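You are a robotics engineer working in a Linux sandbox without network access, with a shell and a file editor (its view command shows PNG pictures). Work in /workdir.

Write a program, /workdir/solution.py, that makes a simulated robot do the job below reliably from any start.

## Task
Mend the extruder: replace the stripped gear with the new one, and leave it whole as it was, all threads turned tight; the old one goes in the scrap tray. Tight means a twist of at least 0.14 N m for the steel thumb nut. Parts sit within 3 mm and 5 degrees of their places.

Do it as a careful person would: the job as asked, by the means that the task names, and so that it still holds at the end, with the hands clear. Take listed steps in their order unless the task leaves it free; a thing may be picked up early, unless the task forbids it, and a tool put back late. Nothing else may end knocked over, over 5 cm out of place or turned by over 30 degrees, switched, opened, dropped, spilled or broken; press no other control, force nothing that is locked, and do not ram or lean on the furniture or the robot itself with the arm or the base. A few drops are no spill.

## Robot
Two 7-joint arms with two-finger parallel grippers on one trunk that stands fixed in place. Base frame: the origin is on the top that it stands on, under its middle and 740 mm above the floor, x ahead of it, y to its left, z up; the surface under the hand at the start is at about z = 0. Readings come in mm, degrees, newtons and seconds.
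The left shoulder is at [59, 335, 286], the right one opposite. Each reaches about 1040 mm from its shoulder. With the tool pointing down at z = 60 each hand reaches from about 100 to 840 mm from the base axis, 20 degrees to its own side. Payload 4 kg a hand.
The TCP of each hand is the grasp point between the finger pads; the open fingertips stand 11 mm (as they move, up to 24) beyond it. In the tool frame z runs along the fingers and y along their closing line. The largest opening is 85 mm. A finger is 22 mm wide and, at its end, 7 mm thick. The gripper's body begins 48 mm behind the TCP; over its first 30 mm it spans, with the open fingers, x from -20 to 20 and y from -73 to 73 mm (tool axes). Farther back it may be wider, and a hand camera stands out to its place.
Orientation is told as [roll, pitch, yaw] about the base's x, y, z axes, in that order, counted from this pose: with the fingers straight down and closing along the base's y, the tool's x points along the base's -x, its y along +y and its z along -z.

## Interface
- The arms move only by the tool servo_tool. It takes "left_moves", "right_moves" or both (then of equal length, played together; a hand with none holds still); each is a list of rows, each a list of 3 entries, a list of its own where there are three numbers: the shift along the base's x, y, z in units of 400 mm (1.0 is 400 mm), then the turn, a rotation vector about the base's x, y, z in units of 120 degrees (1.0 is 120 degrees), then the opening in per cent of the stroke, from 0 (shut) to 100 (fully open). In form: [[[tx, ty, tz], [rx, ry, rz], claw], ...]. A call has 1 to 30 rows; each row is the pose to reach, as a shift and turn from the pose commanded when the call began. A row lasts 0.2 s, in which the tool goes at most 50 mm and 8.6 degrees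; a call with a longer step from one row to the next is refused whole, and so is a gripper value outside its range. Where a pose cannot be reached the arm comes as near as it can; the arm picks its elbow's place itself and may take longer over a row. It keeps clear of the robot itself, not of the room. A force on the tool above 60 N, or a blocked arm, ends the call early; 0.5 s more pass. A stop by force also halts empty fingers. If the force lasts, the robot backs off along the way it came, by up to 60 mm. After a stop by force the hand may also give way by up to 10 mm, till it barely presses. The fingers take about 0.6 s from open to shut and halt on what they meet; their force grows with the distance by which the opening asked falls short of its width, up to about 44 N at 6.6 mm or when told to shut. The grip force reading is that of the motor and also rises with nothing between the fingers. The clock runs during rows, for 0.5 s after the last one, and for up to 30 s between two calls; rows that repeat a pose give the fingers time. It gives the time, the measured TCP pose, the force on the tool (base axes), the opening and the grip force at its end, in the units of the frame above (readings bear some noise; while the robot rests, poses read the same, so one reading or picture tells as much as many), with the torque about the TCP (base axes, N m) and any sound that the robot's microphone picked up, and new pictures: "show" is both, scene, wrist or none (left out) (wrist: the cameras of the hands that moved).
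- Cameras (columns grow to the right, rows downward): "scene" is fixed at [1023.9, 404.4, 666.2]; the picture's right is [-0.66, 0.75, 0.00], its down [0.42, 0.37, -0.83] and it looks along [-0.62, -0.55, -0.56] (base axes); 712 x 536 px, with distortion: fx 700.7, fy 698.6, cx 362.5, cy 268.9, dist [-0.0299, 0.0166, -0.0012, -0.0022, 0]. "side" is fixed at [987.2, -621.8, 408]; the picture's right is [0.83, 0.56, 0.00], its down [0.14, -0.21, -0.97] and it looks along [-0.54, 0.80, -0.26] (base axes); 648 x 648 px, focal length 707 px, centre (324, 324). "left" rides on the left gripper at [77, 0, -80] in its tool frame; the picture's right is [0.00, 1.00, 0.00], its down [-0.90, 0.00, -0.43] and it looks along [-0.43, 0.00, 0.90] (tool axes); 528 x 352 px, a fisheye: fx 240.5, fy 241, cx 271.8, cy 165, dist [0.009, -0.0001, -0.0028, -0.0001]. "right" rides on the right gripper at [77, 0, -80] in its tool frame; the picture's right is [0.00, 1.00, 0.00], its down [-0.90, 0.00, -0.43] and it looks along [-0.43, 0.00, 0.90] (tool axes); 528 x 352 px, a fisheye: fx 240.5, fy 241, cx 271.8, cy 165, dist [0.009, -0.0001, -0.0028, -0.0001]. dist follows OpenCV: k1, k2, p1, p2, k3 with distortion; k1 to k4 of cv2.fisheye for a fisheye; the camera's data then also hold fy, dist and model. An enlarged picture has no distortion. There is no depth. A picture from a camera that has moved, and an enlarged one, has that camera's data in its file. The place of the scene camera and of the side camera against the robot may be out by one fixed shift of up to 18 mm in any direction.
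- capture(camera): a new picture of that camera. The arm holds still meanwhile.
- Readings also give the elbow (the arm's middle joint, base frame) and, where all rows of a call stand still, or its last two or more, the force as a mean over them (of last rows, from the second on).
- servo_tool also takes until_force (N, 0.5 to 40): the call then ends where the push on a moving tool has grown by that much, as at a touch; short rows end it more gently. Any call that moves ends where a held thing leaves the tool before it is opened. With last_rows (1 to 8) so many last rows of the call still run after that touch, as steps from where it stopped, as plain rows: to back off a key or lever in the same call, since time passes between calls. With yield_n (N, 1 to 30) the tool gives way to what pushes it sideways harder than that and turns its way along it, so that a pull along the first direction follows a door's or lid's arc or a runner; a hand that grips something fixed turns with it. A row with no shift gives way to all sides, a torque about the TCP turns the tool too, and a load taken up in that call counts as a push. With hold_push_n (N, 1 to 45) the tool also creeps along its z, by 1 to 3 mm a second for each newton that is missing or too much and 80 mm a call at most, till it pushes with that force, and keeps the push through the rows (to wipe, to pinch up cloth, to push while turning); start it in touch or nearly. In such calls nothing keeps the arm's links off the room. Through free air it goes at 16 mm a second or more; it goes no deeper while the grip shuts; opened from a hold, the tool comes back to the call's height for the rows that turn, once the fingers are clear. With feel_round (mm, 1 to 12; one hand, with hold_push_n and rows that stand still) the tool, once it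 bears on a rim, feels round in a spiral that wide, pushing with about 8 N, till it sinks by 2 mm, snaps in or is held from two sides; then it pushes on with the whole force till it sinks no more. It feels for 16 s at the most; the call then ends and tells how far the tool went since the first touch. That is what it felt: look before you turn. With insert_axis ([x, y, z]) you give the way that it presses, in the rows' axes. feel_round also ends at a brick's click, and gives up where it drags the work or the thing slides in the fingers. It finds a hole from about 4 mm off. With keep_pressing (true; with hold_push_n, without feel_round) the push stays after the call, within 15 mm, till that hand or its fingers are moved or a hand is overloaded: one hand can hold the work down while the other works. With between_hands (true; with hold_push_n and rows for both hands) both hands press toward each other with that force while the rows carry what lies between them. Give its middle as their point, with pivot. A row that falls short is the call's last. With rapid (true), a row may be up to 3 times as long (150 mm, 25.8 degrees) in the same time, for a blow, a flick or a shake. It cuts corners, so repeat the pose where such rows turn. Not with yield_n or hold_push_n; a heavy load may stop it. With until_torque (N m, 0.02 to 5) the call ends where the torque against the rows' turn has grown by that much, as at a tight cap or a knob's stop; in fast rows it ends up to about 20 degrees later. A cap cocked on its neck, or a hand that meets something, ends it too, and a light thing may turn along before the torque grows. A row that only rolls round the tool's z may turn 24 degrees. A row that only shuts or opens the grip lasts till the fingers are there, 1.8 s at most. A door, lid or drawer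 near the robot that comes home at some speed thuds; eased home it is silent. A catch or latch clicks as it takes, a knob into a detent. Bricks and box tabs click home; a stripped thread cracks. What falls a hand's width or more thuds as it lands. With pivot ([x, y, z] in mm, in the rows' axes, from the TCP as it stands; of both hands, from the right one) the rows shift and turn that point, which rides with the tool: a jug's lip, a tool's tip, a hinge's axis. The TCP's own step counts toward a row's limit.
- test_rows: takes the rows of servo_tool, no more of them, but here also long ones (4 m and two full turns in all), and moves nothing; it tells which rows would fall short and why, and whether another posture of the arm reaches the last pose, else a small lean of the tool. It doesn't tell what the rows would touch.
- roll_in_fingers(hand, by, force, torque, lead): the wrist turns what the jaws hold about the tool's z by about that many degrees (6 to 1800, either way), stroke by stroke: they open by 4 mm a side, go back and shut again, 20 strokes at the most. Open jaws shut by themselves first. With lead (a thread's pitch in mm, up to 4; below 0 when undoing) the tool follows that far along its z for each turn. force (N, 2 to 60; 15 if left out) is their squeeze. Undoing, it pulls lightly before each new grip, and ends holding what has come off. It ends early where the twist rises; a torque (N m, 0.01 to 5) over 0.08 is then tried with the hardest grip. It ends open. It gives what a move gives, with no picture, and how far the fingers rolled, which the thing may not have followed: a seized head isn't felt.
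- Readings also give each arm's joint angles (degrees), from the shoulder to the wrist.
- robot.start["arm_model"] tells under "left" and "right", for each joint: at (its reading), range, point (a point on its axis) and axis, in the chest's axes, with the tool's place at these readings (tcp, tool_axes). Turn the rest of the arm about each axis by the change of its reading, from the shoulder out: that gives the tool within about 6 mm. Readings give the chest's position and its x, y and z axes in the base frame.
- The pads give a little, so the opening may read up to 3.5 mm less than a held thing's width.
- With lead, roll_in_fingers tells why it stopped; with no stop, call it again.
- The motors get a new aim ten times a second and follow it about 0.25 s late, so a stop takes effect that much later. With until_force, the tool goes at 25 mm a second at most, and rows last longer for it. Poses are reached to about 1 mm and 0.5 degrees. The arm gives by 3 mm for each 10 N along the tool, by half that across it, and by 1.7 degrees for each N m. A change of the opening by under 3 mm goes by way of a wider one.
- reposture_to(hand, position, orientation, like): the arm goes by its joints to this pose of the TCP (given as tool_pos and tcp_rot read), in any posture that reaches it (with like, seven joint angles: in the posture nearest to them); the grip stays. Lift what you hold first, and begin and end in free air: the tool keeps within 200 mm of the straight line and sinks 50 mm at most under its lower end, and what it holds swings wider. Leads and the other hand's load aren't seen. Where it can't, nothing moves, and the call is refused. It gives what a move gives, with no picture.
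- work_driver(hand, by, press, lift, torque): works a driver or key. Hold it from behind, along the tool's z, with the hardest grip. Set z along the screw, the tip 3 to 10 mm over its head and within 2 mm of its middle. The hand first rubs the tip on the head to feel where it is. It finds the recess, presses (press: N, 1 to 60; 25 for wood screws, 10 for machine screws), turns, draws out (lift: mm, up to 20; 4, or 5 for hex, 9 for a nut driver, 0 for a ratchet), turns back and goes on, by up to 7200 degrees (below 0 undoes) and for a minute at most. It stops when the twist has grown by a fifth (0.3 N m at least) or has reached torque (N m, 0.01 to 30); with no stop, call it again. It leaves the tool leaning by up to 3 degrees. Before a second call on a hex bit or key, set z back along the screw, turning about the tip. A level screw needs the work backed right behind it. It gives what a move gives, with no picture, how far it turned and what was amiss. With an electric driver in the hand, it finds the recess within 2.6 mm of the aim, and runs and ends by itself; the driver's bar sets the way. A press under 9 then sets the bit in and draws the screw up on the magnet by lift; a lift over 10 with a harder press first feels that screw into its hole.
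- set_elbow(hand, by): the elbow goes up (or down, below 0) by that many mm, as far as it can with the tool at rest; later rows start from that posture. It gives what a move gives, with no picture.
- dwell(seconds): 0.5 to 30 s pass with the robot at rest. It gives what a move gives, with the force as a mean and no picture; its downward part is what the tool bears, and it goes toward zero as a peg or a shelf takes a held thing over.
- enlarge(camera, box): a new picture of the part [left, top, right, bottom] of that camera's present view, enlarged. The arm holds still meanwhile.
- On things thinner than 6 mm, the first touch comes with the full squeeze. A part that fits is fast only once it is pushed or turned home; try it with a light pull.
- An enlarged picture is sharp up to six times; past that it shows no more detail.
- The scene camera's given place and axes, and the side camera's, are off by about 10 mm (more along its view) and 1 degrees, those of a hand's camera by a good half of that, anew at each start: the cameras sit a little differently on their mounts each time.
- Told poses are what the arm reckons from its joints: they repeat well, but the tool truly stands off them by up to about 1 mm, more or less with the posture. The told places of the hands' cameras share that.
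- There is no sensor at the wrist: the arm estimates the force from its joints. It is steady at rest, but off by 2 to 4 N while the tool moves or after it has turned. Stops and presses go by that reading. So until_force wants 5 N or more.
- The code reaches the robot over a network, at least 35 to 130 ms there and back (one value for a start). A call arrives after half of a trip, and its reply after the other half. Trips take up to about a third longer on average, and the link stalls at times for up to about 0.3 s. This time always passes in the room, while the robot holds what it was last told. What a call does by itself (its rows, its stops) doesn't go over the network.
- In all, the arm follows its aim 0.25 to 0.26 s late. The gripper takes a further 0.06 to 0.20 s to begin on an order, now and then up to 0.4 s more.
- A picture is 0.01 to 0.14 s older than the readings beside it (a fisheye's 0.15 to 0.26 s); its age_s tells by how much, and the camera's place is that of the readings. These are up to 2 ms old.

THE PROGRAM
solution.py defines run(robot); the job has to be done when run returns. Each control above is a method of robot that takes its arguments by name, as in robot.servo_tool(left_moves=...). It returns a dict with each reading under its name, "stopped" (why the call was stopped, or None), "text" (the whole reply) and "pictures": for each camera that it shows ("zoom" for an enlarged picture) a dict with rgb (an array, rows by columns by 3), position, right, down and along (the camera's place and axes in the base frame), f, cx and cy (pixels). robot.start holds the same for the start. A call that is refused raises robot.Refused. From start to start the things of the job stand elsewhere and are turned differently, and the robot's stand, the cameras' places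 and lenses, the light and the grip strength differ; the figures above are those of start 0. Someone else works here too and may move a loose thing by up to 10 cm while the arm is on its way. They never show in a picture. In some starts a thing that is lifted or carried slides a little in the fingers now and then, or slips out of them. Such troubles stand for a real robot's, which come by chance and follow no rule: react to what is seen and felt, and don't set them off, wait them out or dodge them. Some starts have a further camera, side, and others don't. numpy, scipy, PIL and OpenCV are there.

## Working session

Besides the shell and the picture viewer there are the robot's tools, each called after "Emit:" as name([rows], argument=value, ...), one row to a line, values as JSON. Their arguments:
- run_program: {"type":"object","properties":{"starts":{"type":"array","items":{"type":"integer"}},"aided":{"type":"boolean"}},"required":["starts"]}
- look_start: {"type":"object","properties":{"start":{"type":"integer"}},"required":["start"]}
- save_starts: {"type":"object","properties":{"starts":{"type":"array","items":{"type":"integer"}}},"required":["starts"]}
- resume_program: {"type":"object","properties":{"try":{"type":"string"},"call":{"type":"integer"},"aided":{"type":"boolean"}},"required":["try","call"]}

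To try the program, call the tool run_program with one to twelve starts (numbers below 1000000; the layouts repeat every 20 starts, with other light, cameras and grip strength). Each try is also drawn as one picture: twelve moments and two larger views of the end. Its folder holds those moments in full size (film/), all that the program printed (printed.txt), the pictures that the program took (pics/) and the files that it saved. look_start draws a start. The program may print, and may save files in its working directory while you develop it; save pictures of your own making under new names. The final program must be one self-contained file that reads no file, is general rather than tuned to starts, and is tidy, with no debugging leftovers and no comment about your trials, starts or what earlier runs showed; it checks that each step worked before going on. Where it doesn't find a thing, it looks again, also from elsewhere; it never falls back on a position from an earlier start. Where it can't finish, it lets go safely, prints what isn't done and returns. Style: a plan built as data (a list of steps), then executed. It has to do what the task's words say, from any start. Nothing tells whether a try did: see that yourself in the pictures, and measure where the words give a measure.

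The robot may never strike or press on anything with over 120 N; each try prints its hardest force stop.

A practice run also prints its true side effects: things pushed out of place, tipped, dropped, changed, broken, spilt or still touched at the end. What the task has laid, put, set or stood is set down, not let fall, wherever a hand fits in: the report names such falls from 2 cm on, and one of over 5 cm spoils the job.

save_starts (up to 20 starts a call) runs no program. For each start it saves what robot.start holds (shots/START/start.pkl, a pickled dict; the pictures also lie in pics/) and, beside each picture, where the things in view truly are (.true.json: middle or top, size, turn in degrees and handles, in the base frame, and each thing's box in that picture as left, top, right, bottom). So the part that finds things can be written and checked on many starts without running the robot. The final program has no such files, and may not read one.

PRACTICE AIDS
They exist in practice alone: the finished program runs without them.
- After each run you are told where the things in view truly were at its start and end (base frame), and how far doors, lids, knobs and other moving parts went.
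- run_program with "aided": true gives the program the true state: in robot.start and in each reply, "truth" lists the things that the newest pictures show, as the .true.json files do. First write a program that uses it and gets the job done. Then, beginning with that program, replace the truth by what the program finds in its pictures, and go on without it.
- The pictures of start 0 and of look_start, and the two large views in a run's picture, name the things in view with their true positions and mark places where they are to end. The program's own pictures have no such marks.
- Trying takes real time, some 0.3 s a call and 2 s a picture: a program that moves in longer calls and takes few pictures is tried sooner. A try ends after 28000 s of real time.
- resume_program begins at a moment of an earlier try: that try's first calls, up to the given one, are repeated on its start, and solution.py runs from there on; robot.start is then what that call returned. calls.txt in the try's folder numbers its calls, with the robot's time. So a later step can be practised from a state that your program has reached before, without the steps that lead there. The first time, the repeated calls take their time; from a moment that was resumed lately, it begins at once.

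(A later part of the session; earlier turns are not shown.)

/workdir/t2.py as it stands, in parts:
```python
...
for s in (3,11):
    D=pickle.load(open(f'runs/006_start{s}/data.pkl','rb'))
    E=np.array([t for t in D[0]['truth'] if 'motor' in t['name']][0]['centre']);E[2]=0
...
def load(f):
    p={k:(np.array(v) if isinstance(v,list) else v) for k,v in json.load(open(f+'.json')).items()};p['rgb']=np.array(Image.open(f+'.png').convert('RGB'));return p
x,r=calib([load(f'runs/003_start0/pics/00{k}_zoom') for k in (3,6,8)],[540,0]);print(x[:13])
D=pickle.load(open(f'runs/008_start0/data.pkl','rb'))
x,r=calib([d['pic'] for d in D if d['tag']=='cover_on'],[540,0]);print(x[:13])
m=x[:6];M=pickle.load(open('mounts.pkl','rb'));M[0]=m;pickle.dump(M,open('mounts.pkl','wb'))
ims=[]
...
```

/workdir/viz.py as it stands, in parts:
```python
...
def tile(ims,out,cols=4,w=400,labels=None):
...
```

View /tmp/m.png

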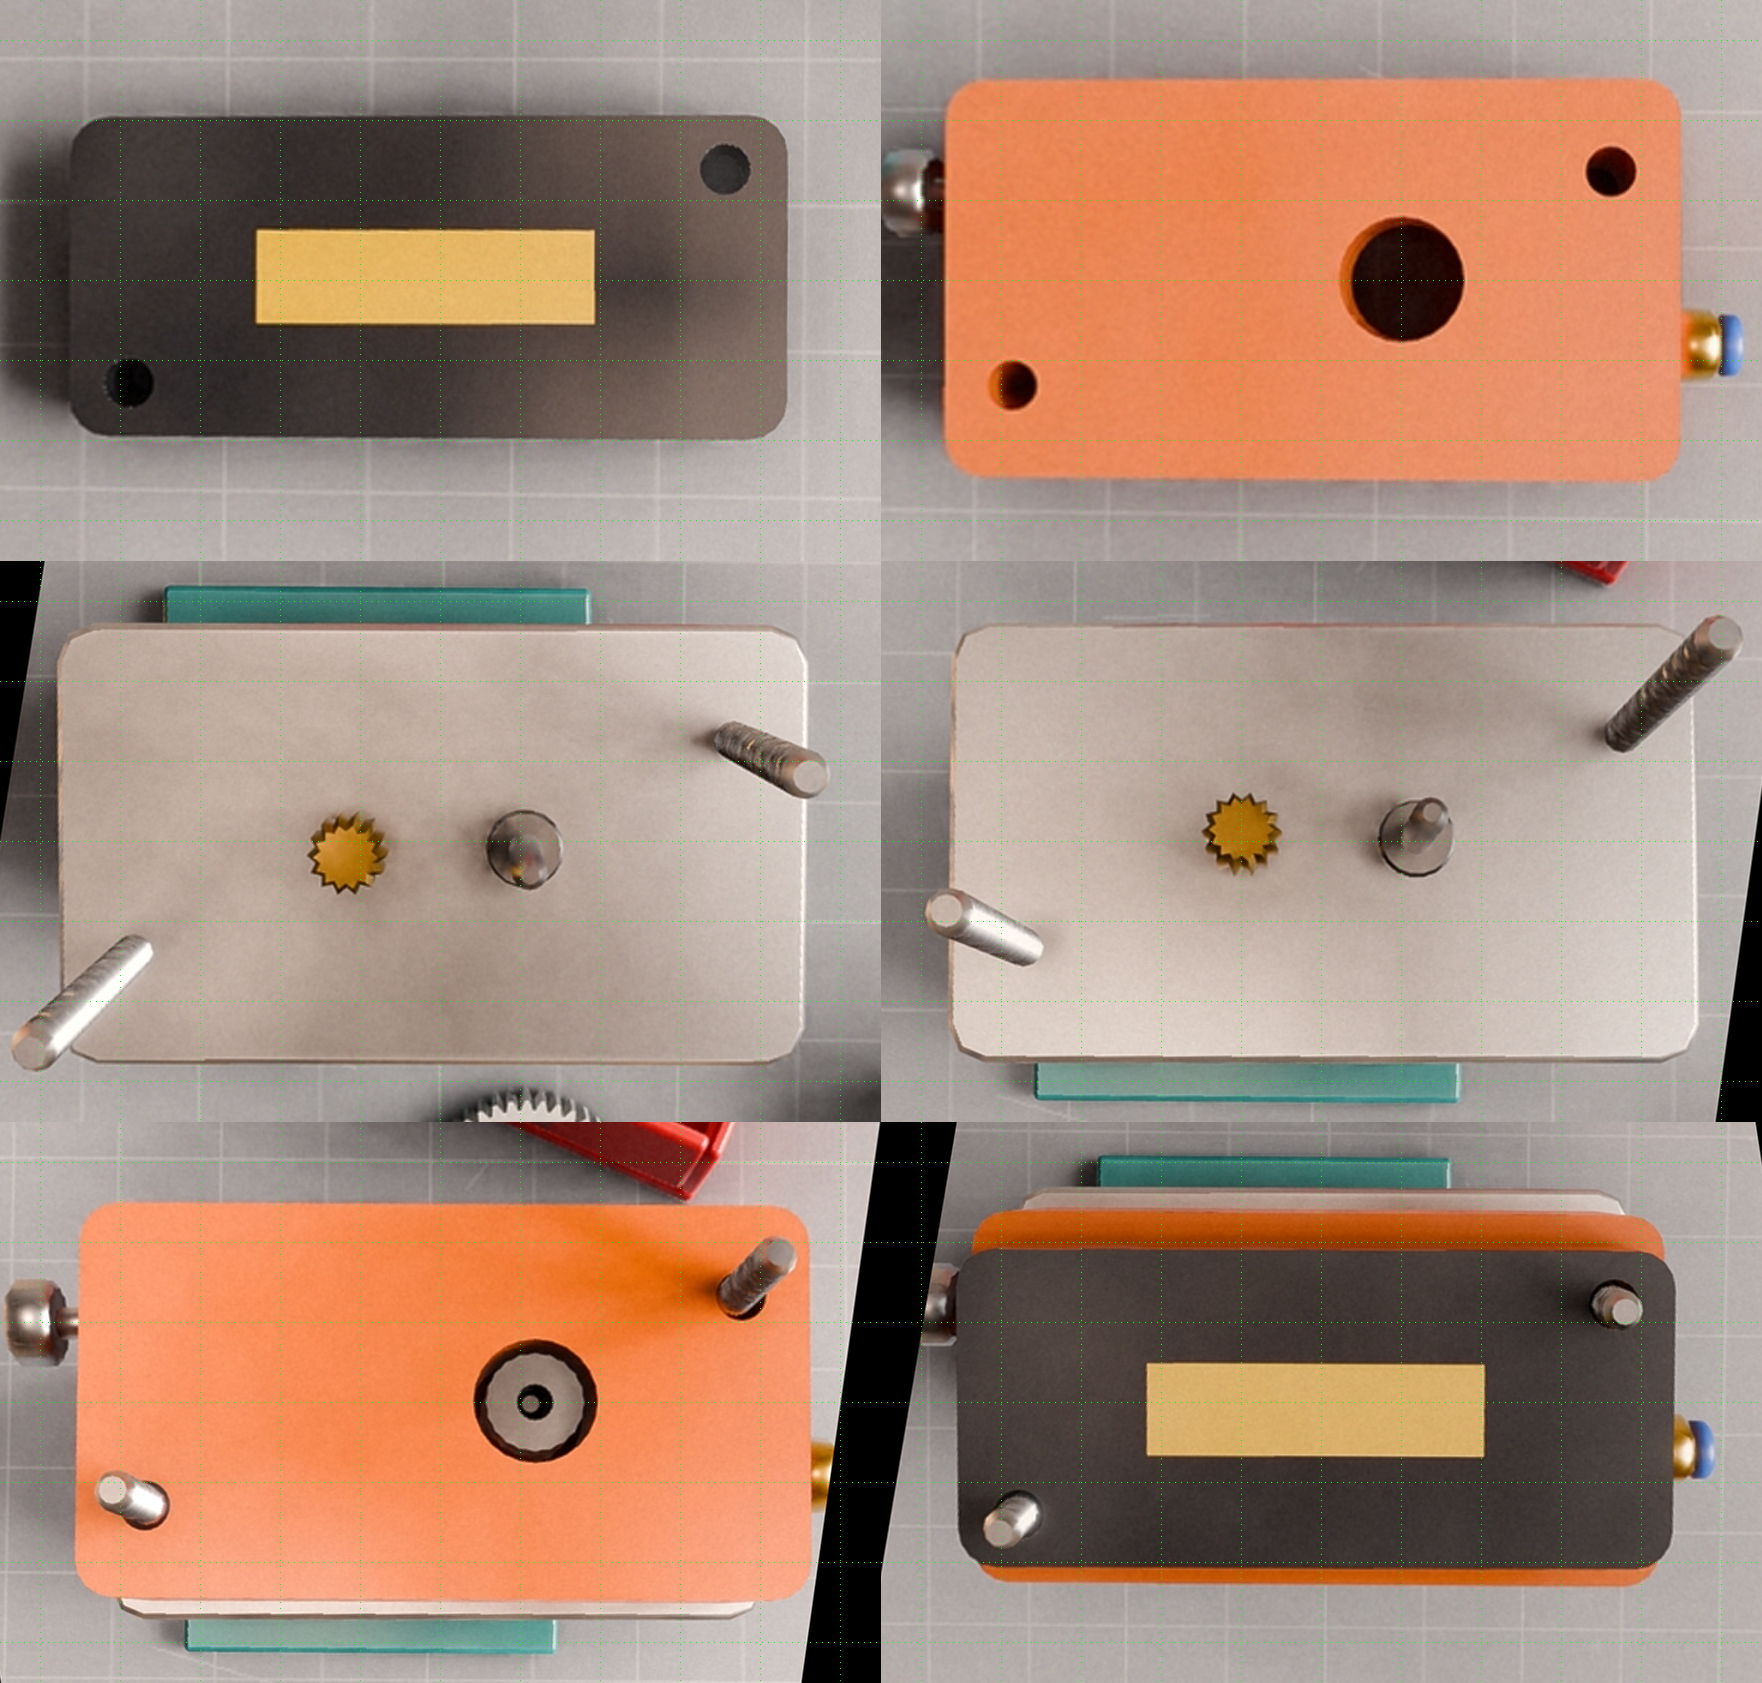

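```bash
cd /workdir; cat > t3.py <<'E'
from v0 import *
R0=np.diag([-1.,1,-1]);A0=np.array([[0,1,0],[-.90265,0,-.43037],[-.43037,0,.90265]])
for f in ['008_start0','010_start0','006_start4','006_start5','006_start17']:
    D=pickle.load(open(f'runs/{f}/data.pkl','rb'));print(f)
    for d in D[::2]:
        if 'side' in d['tag']: continue
        p=d['pic'];R=np.array([p['right'],p['down'],p['along']]).T@A0;R1=Rot.from_euler('xyz',d['rpy'],degrees=True).as_matrix()@R0
        print(d['p'].round(),round(d['rpy'][2]),p['position']-R@[77,0,-80]-d['p'],Rot.from_matrix(R@R1.T).as_rotvec(degrees=True))
E
python3 t3.py
```

```text
008_start0
[540.  12.  88.] -90 [-0.13 -0.68  0.28] [ 0.04 -0.03 -0.04]
[432. -30. 140.] -90 [-0.33 -0.5   0.29] [-0.07 -0.03 -0.04]
[540.   0. 125.] 0 [-0.24 -0.53  0.16] [ 0.01 -0.02 -0.11]
[495.  -1. 150.] -179 [ 0.07 -0.14  0.13] [ 0.   -0.02 -0.11]
[540.  12. 112.] -90 [ 0.05 -0.23  0.15] [ 0.02 -0.04 -0.03]
[540.  12.  88.] -90 [-0.03 -0.34 -0.05] [ 0.01 -0.04 -0.02]
[495.  -0. 150.] -179 [ 0.2  -0.29  0.  ] [ 0.03 -0.02 -0.1 ]
[606. 133.  36.] -90 [-0.09 -0.51  0.33] [ 0.03 -0.02 -0.05]
[540.  -0. 124.] -90 [ 0.06 -0.35 -0.15] [ 0.02  0.01 -0.06]
[540.   0.  85.] -90 [-0.21 -0.6   0.51] [ 0.04 -0.04 -0.05]
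[495.  -1. 155.] -179 [-0.03 -0.37  0.18] [-0.04  0.03 -0.06]
[ 611. -151.   33.] -90 [-0.08 -0.41  0.24] [-0.04 -0.02 -0.06]
[540.   1. 101.] -90 [-0.17 -0.54  0.08] [ 0.04 -0.03 -0.06]
[540. -20. 150.] -90 [-0.34 -0.57  0.29] [ 0.03 -0.01 -0.08]
[ 480. -162.   80.] -90 [-0.17 -0.51 -0.03] [-0.    0.02 -0.09]
[ 480. -112.   34.] -90 [-0.32 -0.24  0.28] [-0.01  0.04 -0.1 ]
010_start0
[556. -39. 130.] 0 [-0.24 -0.65  0.4 ] [-0.04  0.02 -0.05]
[556. -39. 126.] 25 [-0.09 -0.5   0.12] [ 0.03  0.02 -0.07]
[555. -39. 122.] 25 [ 0.26 -0.54  0.3 ] [-0.03  0.01 -0.05]
[555. -39. 120.] 25 [ 0.02 -0.7   0.25] [ 0.02  0.   -0.05]
[555. -39. 120.] 85 [ 0.11 -0.6   0.36] [-0.05  0.01 -0.09]
[555. -40. 113.] -179 [-0.4  -0.24  0.12] [-0.   -0.01 -0.08]
[554. -39. 111.] -130 [-0.24 -0.45  0.33] [ 0.03 -0.01 -0.07]
[554. -39. 111.] -138 [ 0.04 -0.22  0.28] [ 0.    0.01 -0.1 ]
[554. -39. 111.] -145 [-0.07 -0.53  0.35] [ 0.04 -0.02 -0.07]
[554. -39. 111.] -150 [ 0.36 -0.4   0.19] [ 0.04  0.01 -0.11]
006_start4
[610.   0. 269.] 0 [ 0.48 -0.12  1.08] [ 0.06 -0.01 -0.13]
[585.  -0. 165.] 0 [ 0.73 -0.23  0.14] [ 0.03  0.05 -0.03]
[540. -10. 150.] -90 [ 0.41 -0.04  0.63] [-0.03  0.06 -0.  ]
[540.   0. 135.] -179 [ 0.55 -0.16  0.37] [-0.01  0.08 -0.03]
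[ 607. -207.  140.] -90 [0.21 0.08 0.22] [ 0.06  0.05 -0.1 ]
[ 607. -207.  140.] -90 [0.21 0.08 0.32] [ 0.06  0.04 -0.11]
006_start5
[610.   1. 270.] 0 [-0.61 -0.37  0.59] [-0.05  0.   -0.01]
[585.   0. 165.] 0 [-0.8  -0.18  0.29] [-0.11  0.   -0.09]
[540. -10. 150.] -90 [-0.69 -0.39  0.3 ] [-0.12  0.05 -0.03]
[540.  -0. 135.] -179 [-0.66 -0.12  0.46] [-0.04  0.05 -0.08]
[471. -54. 140.] -90 [-0.44 -0.17  0.37] [-0.12  0.06 -0.04]
[471. -54. 140.] -90 [-0.48 -0.19  0.38] [-0.13  0.07 -0.05]
006_start17
[559. -49. 270.] 0 [0.02 0.14 0.01] [-0.01 -0.04 -0.04]
[535. -50. 165.] 0 [-0.05  0.18  0.24] [0.04 0.04 0.04]
[491. -60. 150.] -90 [-0.49  0.22  0.49] [0.06 0.03 0.01]
[491. -50. 135.] -179 [-0.26  0.23  0.26] [0.06 0.02 0.02]
[ 643. -301.  140.] -90 [-0.25  0.4   0.4 ] [ 0.03 -0.03 -0.  ]
[ 643. -301.  140.] -90 [-0.27  0.4   0.5 ] [ 0.03 -0.04 -0.02]
```

```bash
cd /workdir; mkdir -p src
cat > src/a_head.py <<'E'
"""Mend the extruder: take it apart, swap the stripped gear for the new one, and build it up again.

One hand does the work. Its camera is first calibrated on the label of the cover. Parts are then
measured by fitting edge models to enlarged pictures: before each grip, in the fingers, and after
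each step. Lengths are in mm, angles in degrees, and poses are 4 x 4 matrices in the base frame.
"""
import itertools
from dataclasses import dataclass, field

import cv2
import numpy as np
from scipy.optimize import least_squares
from scipy.spatial.transform import Rotation


# ---------------------------------------------------------------- geometry

def turn(vector):
    return Rotation.from_rotvec(vector, degrees=True).as_matrix()


def turn_vector(matrix):
    return Rotation.from_matrix(matrix[:3, :3]).as_rotvec(degrees=True)


def pose(place=(0, 0, 0), yaw=0.0, axes=None):
    result = np.eye(4)
    result[:3, :3] = turn([0, 0, yaw]) if axes is None else axes
    result[:3, 3] = place
    return result


def apply(frame, points):
    return np.asarray(points, float) @ frame[:3, :3].T + frame[:3, 3]


def inverse(frame):
    return np.linalg.inv(frame)


def shifted(frame, shift):
    return pose(shift) @ frame


def at_height(frame, z):
    return shifted(frame, [0, 0, z - frame[2, 3]])


def yaw_of(frame):
    return np.degrees(np.arctan2(-frame[0, 1], frame[1, 1]))


def tilt_of(frame):
    return np.degrees(np.arccos(np.clip(frame[2, 2], -1, 1)))


def wrap(angle, period=360.0):
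    return (angle + period / 2) % period - period / 2


def apart(a, b):
    """Level distance between two poses."""
    return np.linalg.norm(a[:2, 3] - b[:2, 3])


def unit(vectors):
    return vectors / (np.linalg.norm(vectors, axis=-1, keepdims=True) + 1e-9)


def span(reach, step):
    count = int(round(reach / step))
    return np.arange(-count, count + 1) * float(step)


def grid(x=(0,), y=(0,), z=(0,), rx=(0,), ry=(0,), rz=(0,)):
    return np.stack(np.meshgrid(x, y, z, rx, ry, rz, indexing="ij"), -1).reshape(-1, 6).astype(float)


def varied(frame, changes, pivot):
    """The pose shifted and turned by each row of changes, in the axes of pivot and about its origin."""
    changes = np.asarray(changes, float)
    steps = np.tile(np.eye(4), changes.shape[:-1] + (1, 1))
    steps[..., :3, :3] = turn(changes[..., 3:])
    steps[..., :3, 3] = changes[..., :3]
    return pivot @ steps @ (inverse(pivot) @ frame)


E
cat > src/b_models.py <<'E'
# ---------------------------------------------------------------- shapes

@dataclass
class Prism:
    """An upright prism on a rectangle with round corners. Without height it is a mark or a hole's rim."""
    half_x: float
    half_y: float
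    corner: float
    low: float
    high: float
    x: float = 0.0
    y: float = 0.0
    teeth: int = 0
    sides: bool = False
    weight: float = 1.0

    def moved(self, x=0.0, y=0.0, z=0.0):
        return Prism(self.half_x, self.half_y, self.corner, self.low + z, self.high + z,
                     self.x + x, self.y + y, self.teeth, self.sides, self.weight)

    def distance(self, points):
        """Signed distance of points from the solid."""
        dx = np.abs(points[..., 0] - self.x) - self.half_x + self.corner
        dy = np.abs(points[..., 1] - self.y) - self.half_y + self.corner
        level = np.hypot(np.maximum(dx, 0), np.maximum(dy, 0)) + np.minimum(np.maximum(dx, dy), 0) - self.corner
        upright = np.maximum(self.low - points[..., 2], points[..., 2] - self.high)
        return np.hypot(np.maximum(level, 0), np.maximum(upright, 0)) + np.minimum(np.maximum(level, upright), 0)

    def outline(self, z, fine=True):
        """Evenly spaced points round the outline at a height, and their tangents."""
        if self.teeth and fine:
            phase = np.array([-0.36, -0.14, 0.14, 0.36])
            radius = np.tile(self.half_x + np.array([-1.0, 0.8, 0.8, -1.0]), self.teeth)
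            angle = (np.arange(self.teeth)[:, None] + phase).ravel() * 2 * np.pi / self.teeth
            corners = np.c_[radius * np.cos(angle), radius * np.sin(angle)]
        else:
            angle = np.radians((np.arange(4)[:, None] * 90 + np.linspace(0.01, 89.99, 24)).ravel())
            rays = np.c_[np.cos(angle), np.sin(angle)]
            ring = rays * self.corner + np.sign(rays) * [self.half_x - self.corner, self.half_y - self.corner]
            ring = np.vstack([ring, ring[:1]])
            along = np.r_[0, np.cumsum(np.linalg.norm(np.diff(ring, axis=0), axis=1))]
            stops = np.linspace(0, along[-1], int(20 + along[-1] / 3), endpoint=False)
            stops = (stops[:, None] + [0.0, 0.1]).ravel()
            corners = np.c_[np.interp(stops, along, ring[:, 0]), np.interp(stops, along, ring[:, 1])]
        corners = np.c_[corners + [self.x, self.y], np.full(len(corners), z)]
        following = np.roll(corners, -1, axis=0)
        every = 1 if self.teeth and fine else 2
        return ((corners + following) / 2)[::every], unit(following - corners)[::every]

    def edges(self, eye, fine):
        """The rim that faces the eye and, if asked for, the two side lines of a round prism."""
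        points, tangents = self.outline(self.high if eye[2] > (self.low + self.high) / 2 else self.low, fine)
        if self.sides:
            across = unit(np.array([eye[1] - self.y, self.x - eye[0], 0])) * self.half_x
            axis = np.array([[self.x, self.y, z] for z in np.arange(self.high - 1.5, self.low, -1.5)])
            points = np.vstack([points, axis + across, axis - across])
            tangents = np.vstack([tangents, np.tile([0, 0, 1.0], (2 * len(axis), 1))])
        return points, tangents


def disc(radius, low, high, x=0.0, y=0.0, **options):
    return Prism(radius, radius, radius, low, high, x, y, **options)


def moved(shape, x=0.0, y=0.0, z=0.0):
    return [prism.moved(x, y, z) for prism in shape]


def top_of(shape):
    return max(prism.high for prism in shape)


def hull(shape):
    return np.vstack([prism.outline(z, False)[0][::2] for prism in shape for z in (prism.low, prism.high)])


BOARD_Z = 9.0
PLATE_Z = 55.0
GEAR_Z = 57.0
COVER_Z = 77.0
NUT_Z = 86.0
THREAD_START_Z = 91.0
PIN_TOP = 74.0
STUD_TOP = 93.0
PITCH = 0.8
PIN = (0.0, 11.6)
STUDS = ((14.0, -39.0), (-14.0, 39.0))

LABEL = [Prism(6.05, 22.05, 0.1, 9.2, 9.2, weight=1.5)]
COVER = [Prism(21, 47, 6, 0, 9)] + LABEL + [disc(3.25, 9, 9, *stud) for stud in STUDS]
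HOUSING = ([Prism(26, 48, 5, 0, 22), disc(8, 22, 22, *PIN, weight=1.5)]
           + [disc(3.25, 22, 22, *stud) for stud in STUDS])
GEAR = [disc(16, 0, 5, teeth=40), disc(6.5, 5, 18.5), disc(2.4, 18.5, 18.5, weight=1.5)]
NUT = [disc(10.8, 4, 13), disc(3.25, 13, 13, weight=1.5)]
TRAY = [Prism(40, 50, 1, 22, 22), Prism(37, 47, 1, 22, 22)]
MOTOR = ([Prism(29, 49, 5, 52, 54.2), disc(5, 55, 57, *PIN), disc(2.2, 57, PIN_TOP - 2, *PIN, sides=True)]
         + [disc(2.45, 55, STUD_TOP - 1.5, *stud, sides=True) for stud in STUDS])


E
cat > src/c_vision.py <<'E'
# ---------------------------------------------------------------- the hand's build

DOWN = pose(axes=np.diag([-1.0, 1.0, -1.0]))
TOLD_MOUNT = pose([77, 0, -80], axes=turn([0, -25.49, 0]) @ turn([0, 0, 90]))
STROKE = 85.0


def fingertip(opening):
    """How far the fingertips stand beyond the TCP."""
    return float(np.interp(opening, [0, 22, 42, 52, 65, 75, 85], [24.2, 24.0, 22.6, 21.2, 18.4, 15.3, 11.0]))


def finger_shape(opening):
    tip = fingertip(opening)
    shape = [Prism(20, 73, 1, -110, tip - 47)]
    for side in (-1, 1):
        shape += [Prism(11.4, 3.8, 0.1, tip - 50, tip - 2, y=side * (opening / 2 + 3.4)),
                  Prism(9, 6.5, 0.1, tip - 50, tip - 6, y=side * (opening / 2 + 7)),
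                  Prism(14, 16, 0.1, tip - 60, tip - 32, y=side * (opening / 2 + 16))]
    return shape


# ---------------------------------------------------------------- seeing

def told_tool(picture):
    """The tool's pose as the data of a hand camera's picture tell it."""
    axes = Rotation.from_matrix(np.c_[picture["right"], picture["down"], picture["along"]]).as_matrix()
    return pose(picture["position"], axes=axes) @ inverse(TOLD_MOUNT)


def sample(image, pixels):
    return cv2.remap(image, np.ascontiguousarray(pixels, np.float32), None, cv2.INTER_LINEAR)


def doubled(tangents):
    """The doubled angle of the normals to 2-D tangents, as unit vectors."""
    x, y = tangents[..., 0], tangents[..., 1]
    size = x * x + y * y + 1e-12
    return np.stack([(y * y - x * x) / size, -2 * x * y / size], -1)


class View:
    """An enlarged picture of the hand camera."""

    def __init__(self, picture, tool, mount, opening):
        self.rgb = np.asarray(picture["rgb"], np.float32)
        self.focal = float(picture["f"])
        self.centre = np.array([picture["cx"] - 0.5, picture["cy"] - 0.5], np.float32)
        self.tool = tool
        self.camera = tool @ mount
        self.fingers = finger_shape(opening)
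        self.fields = {}

    def pixels(self, local):
        return local[..., :2] / np.maximum(local[..., 2:], 1) * self.focal + self.centre

    def project(self, frame, points):
        return self.pixels(apply(inverse(self.camera) @ frame, points))

    def scale(self, frame):
        """Pixels to a millimetre at a pose."""
        return self.focal / max((inverse(self.camera) @ frame)[2, 3], 50.0)

    def field(self, blur):
        """Edge directions as doubled angles, with the edges' strength in units of the picture's grain."""
        level = max(0, int(round(2 * np.log2(blur))))
        if level not in self.fields:
            blur = 2 ** (level / 2)
            smooth = cv2.GaussianBlur(self.rgb, (0, 0), blur)
            gx, gy = (cv2.Sobel(smooth, cv2.CV_32F, dx, 1 - dx, scale=blur / 8) for dx in (1, 0))
            tensor = np.dstack([(gx * gx - gy * gy).sum(2), 2 * (gx * gy).sum(2)])
            size = np.linalg.norm(tensor, axis=2, keepdims=True)
            grain = float(np.clip(8 * np.median(size), 8, 40))
            self.fields[level] = tensor / grain, tensor / (size + grain)
        return self.fields[level]

    def edges(self, shape, frame, fine=True, around=(), everywhere=False):
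        """Points, tangents and weights of the shape's edges that can be seen from here."""
        eye = (inverse(frame) @ self.camera)[:3, 3]
        parts = [prism.edges(eye, fine) for prism in shape]
        points, tangents = (np.vstack(column) for column in zip(*parts))
        weights = np.concatenate([np.full(len(part[0]), prism.weight * (0.4 if prism.teeth and fine else 1))
                                  for prism, part in zip(shape, parts)])
        rays = points[:, None] + unit(eye - points)[:, None] * np.r_[0.6, 1.5:110:2][:, None]
        blockers = [(shape, rays)]
        seen = weights > 0
        if not everywhere:
            blockers += [(solid, apply(inverse(place) @ frame, rays))
                         for solid, place in [(self.fingers, self.tool), *around]]
            pixels = self.project(frame, points)
            seen &= ((pixels > 3) & (pixels < np.array(self.rgb.shape[1::-1]) - 4)).all(1)
        for solid, local in blockers:
            for prism in solid:
                if prism.high > prism.low:
                    seen &= prism.distance(local).min(1) > -0.15
        return points[seen], tangents[seen], weights[seen]

    def match(self, edges, frames, blur):
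        """How well the picture's edges run along the model's, from -1 to 1, for each of many poses."""
        points, tangents, weights = (np.float32(column) for column in edges)
        if len(points) < 8:
            return np.zeros(len(frames))
        directions = self.field(blur)[1]
        scores = []
        for chunk in np.array_split(np.float32(inverse(self.camera) @ frames), len(frames) // 2000 + 1):
            axes = chunk[:, :3, :3].transpose(0, 2, 1)
            local = points @ axes + chunk[:, None, :3, 3]
            pixels = self.pixels(local)
            wanted = doubled(self.pixels(local + tangents @ axes) - pixels)
            scores.append(np.einsum("mnk,mnk->mn", sample(directions, pixels), wanted) @ weights)
        return np.concatenate(scores) / weights.sum()

    def trace(self, edges, frame, reach):
        """For each model point, the picture's edge within reach across it: pixel, normal and trust."""
        points, tangents, weights = edges
        scale = self.scale(frame)
        pixels = self.project(frame, points)
        along = unit(self.project(frame, points + 0.1 * tangents) - pixels)
        normals = np.c_[along[:, 1], -along[:, 0]]
        width = max(reach * scale, 1.5)
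        offsets = span(width + 1, 1)
        strength = self.field(max(1.0, 0.15 * scale, width / 6))[0]
        profile = sample(strength, pixels[:, None] + normals[:, None] * offsets[:, None])
        profile = np.sqrt(np.maximum((profile * doubled(along)[:, None]).sum(2), 0))
        before, middle, after = profile[:, :-2], profile[:, 1:-1], profile[:, 2:]
        merit = np.where((middle >= before) & (middle > after), middle / (middle + 3), 0)
        best = (merit * np.exp(-(offsets[1:-1] / width) ** 2)).argmax(1)
        before, middle, after, merit = (a[np.arange(len(best)), best] for a in (before, middle, after, merit))
        between = np.clip(0.5 * (before - after) / np.minimum(before - 2 * middle + after, -1e-6), -0.5, 0.5)
        trust = weights * (merit > 0) * middle ** 2 / (middle ** 2 + 1)
        return pixels + normals * (offsets[best + 1] + between)[:, None], normals, trust

    def colour(self, frame, points):
        return np.median(sample(self.rgb, self.project(frame, points)[None])[0], axis=0)


@dataclass
class Fit:
    frame: np.ndarray
    score: float


def refine(views, shape, start, freedom, reaches=(1.5, 0.8, 0.4, 0.3), pivot=None, fine=True, around=()):
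    """Fit a pose to the edges near it. freedom tells how far each of its six values is likely to be out."""
    pivot = pose(apply(start, [0, 0, top_of(shape)])) if pivot is None else pivot
    freedom = np.asarray(freedom, float)
    free = np.flatnonzero(freedom)
    seen = [(view, view.edges(shape, start, fine, around)) for view in views]
    seen = [(view, edges) for view, edges in seen if len(edges[0]) >= 12]
    if not seen:
        return Fit(start, 0.0)
    change = np.zeros(6)
    for reach in reaches:
        frames = varied(start, change + np.vstack([np.zeros(6), 0.01 * np.eye(6)[free]]), pivot)
        rows, trusts = [], []
        for view, edges in seen:
            found, normals, trust = view.trace(edges, frames[0], reach)
            rows.append(np.stack([((view.project(frame, edges[0]) - found) * normals).sum(1) for frame in frames], 1)
                        / view.scale(start))
            trusts.append(trust)
        rows, trust = np.vstack(rows), np.concatenate(trusts)
        errors, slopes = rows[:, 0], (rows[:, 1:] - rows[:, :1]) / 0.01
        prior = (0.3 / freedom[free]) ** 2
        step = np.zeros(len(free))
        for _ in range(6):
            weighted = slopes.T * (trust / (1 + ((errors + slopes @ step) / (0.4 * reach)) ** 2))
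            step = -np.linalg.solve(weighted @ slopes + np.diag(prior), weighted @ errors + prior * change[free])
        change[free] += step
    frame = varied(start, change, pivot)
    scores = [view.match(edges, frame[None], max(1.0, 0.2 * view.scale(frame)))[0] for view, edges in seen]
    return Fit(frame, float(np.mean(scores)))


def best_poses(view, shape, start, changes, grain, count, pivot=None, **options):
    """The most promising distinct poses among changes to a pose, judged on edges blurred to grain."""
    pivot = pose(apply(start, [0, 0, top_of(shape)])) if pivot is None else pivot
    edges = view.edges(shape, start, **options)
    limit = int(np.clip(4e6 / len(changes), 50, 250))
    if len(edges[0]) > limit:
        keep = np.linspace(0, len(edges[0]) - 1, limit).astype(int)
        edges = [column[keep] for column in edges]
    frames = varied(start, changes, pivot)
    scores = view.match(edges, frames, max(1.0, 0.5 * grain * view.scale(start)))
    lever = np.r_[1, 1, 1, np.full(3, np.radians(shape[0].half_y))]
    fits = []
    while len(fits) < count and scores.max() > -1:
        best = scores.argmax()
        fits.append(Fit(frames[best], float(scores[best])))
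        scores[np.linalg.norm((changes - changes[best]) * lever, axis=1) < 2.5 * grain] = -1
    return fits


def best_fit(fits):
    return max(fits, key=lambda fit: fit.score)


def locate(view, shape, start, changes, grain, freedom, pivot=None, count=4, **options):
    """Search the changes to a pose, then refine the most promising ones."""
    fits = best_poses(view, shape, start, changes, grain, count, pivot, **options)
    reaches = (1.2 * grain, 0.7 * grain, min(0.5, 0.5 * grain), 0.3)
    axes = np.eye(3) if pivot is None else pivot[:3, :3]
    return best_fit([refine([view], shape, fit.frame, freedom, reaches,
                            pose(apply(fit.frame, [0, 0, top_of(shape)]), axes=axes), **options) for fit in fits])


def calibrate(views, labels, mount):
    """The camera's mount and the cover's pose that agree best with the label as each view shows it."""
    traces = []
    for view, label in zip(views, labels):
        edges = view.edges(LABEL, label)
        traces.append((edges[0], *view.trace(edges, label, 0.3)))

    def unpack(values):
        return (TOLD_MOUNT @ pose(values[:3], axes=turn(values[3:6])),
                pose([values[6], values[7], COVER_Z], values[8]))

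    def errors(values):
        trial, cover = unpack(values)
        rows = [values[:3] / 6, values[3:6] / 0.5]
        for view, (points, found, normals, trust) in zip(views, traces):
            pixels = view.pixels(apply(inverse(view.tool @ trial) @ cover, points))
            rows.append(((pixels - found) * normals).sum(1) * np.sqrt(trust) / view.scale(cover) / 0.5)
        return np.concatenate(rows)

    offset = inverse(TOLD_MOUNT) @ mount
    first = np.r_[offset[:3, 3], turn_vector(offset), labels[0][:2, 3], yaw_of(labels[0])]
    result = least_squares(errors, first, loss="soft_l1")
    return (*unpack(result.x), 0.5 * float(np.sqrt(np.mean(result.fun[6:] ** 2))))


E
cat > dv.py <<'E'
import pickle,time,viz,glob
for f in ('a_head','b_models','c_vision'): exec(open(f'/workdir/src/{f}.py').read())
np.set_printoptions(precision=2,suppress=True,linewidth=200)
def draw(view,items,crop=True,fine=True,size=600):
    im=view.rgb.astype(np.uint8);pts=[view.project(fr,view.edges(sh,fr,fine)[0]) for sh,fr in items]
    allp=np.vstack(pts+[np.zeros((0,2))])
    if crop and len(allp)>3:
        c=(allp.min(0)+allp.max(0))/2;h=(allp.max(0)-allp.min(0)).max()*.6+8
    else: c=np.array([264,264]);h=264
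    k=size/(2*h);M=np.array([[k,0,size/2-k*c[0]],[0,k,size/2-k*c[1]]])
    im=cv2.warpAffine(im,M,(size,size),flags=cv2.INTER_CUBIC)
    for p,col in zip(pts,[(0,255,0),(0,128,255),(255,0,255),(255,255,0)]*5):
        for q in p@M[:,:2].T+M[:,2]: cv2.circle(im,(int(q[0]*16),int(q[1]*16)),20,col,-1,cv2.LINE_AA,4)
    return im
def desc(f):
    fr=f.frame if hasattr(f,'frame') else f
    return '%s yaw %.2f axis %s %s'%(fr[:3,3],yaw_of(fr),np.degrees(fr[:2,2]),'score %.2f'%f.score if hasattr(f,'score') else '')
def resid(view,shape,fr):
    out=[]
    for i,p in enumerate(shape):
        sh=[Prism(**dict(q.__dict__,weight=1.0*(j==i))) for j,q in enumerate(shape)]
        e=view.edges(sh,fr)
        if len(e[0])<5: out.append('-');continue
        f,n,t=view.trace(e,fr,0.7);u=view.project(fr,e[0])
        nn=np.cross(e[1],[0,0,1.]);vert=np.abs(e[1][:,2])>.9;nn[vert]=unit((e[0][vert]-[p.x,p.y,0])*[1,1,0])
        g=((view.project(fr,e[0]+.1*nn)-u)*n).sum(1)/.1;d=((f-u)*n).sum(1)/g;ok=t>.4*e[2]
        if ok.sum()<5: out.append('-');continue
        x=least_squares(lambda x:(d-x[0]-nn[:,:2]@x[1:])[ok],np.zeros(3),loss='cauchy',f_scale=.1).x
        out.append('%d:%s'%(i,x))
    return ' '.join(out)
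E
cat > t4.py <<'E'
from dv import *
import json
from PIL import Image
def load(f):
    p={k:(np.array(v) if isinstance(v,list) else v) for k,v in json.load(open(f+'.json')).items()};p['rgb']=np.array(Image.open(f+'.png').convert('RGB'));return p
M={}
for s in (0,3,4,5,11,15,17):
    if s==0: D=[dict(pic=load(f'runs/003_start0/pics/00{k}_zoom'),op=85) for k in (3,6,8)];E=[540,0]
    else:
        D=pickle.load(open(f'runs/006_start{s}/data.pkl','rb'));E=[t for t in D[0]['truth'] if 'motor' in t['name']][0]['centre'];D=D[1:8]
    t0=time.time()
    V=[View(d['pic'],told_tool(d['pic']),TOLD_MOUNT,d['op']) for d in D]
    F=[locate(v,COVER[:2],pose([E[0],E[1],77]),grid(span(14,2),span(14,2),span(10,5)),2,[9,9,9,1,1,3]) for v in V]
    m,c,e=calibrate(V,[f.frame for f in F],TOLD_MOUNT);M[s]=m
    o=inverse(TOLD_MOUNT)@m
    print(s,np.array([f.score for f in F]),o[:3,3],turn_vector(o),desc(c),round(e,3),round(time.time()-t0,1))
    V=[View(d['pic'],told_tool(d['pic']),m,d['op']) for d in D]
    f=refine(V,COVER[:2],c,[3]*6);print('   ',desc(f),resid(V[1],COVER[:2],f.frame))
    for st in STUDS:
        f=refine(V,NUT,c@pose([*st,9]),[3,3,3,0,0,0]);print('   ',(inverse(c)@f.frame)[:3,3],round(f.score,2),resid(V[1],NUT,f.frame),resid(V[4],NUT,f.frame))
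pickle.dump(M,open('mounts.pkl','wb'))
E
python3 t4.py
```

```text
0 [0.84 0.81 0.83] [-0.46 -0.74 10.94] [1.39 2.4  0.16] [540.01  -1.01  77.  ] yaw 0.04 axis [0. 0.]  0.617 0.5
    [540.03  -0.96  76.67] yaw 0.28 axis [ 0.07 -1.04] score 0.76 0:[-0.09  0.23 -0.41] 1:[ 0.08  0.12 -0.5 ]Traceback (most recent call last):
  File "/workdir/t4.py", line 20, in <module>
    f=refine(V,NUT,c@pose([*st,9]),[3,3,3,0,0,0]);print('   ',(inverse(c)@f.frame)[:3,3],round(f.score,2),resid(V[1],NUT,f.frame),resid(V[4],NUT,f.frame))
                                                                                                                                        ~^^^
IndexError: list index out of range
```

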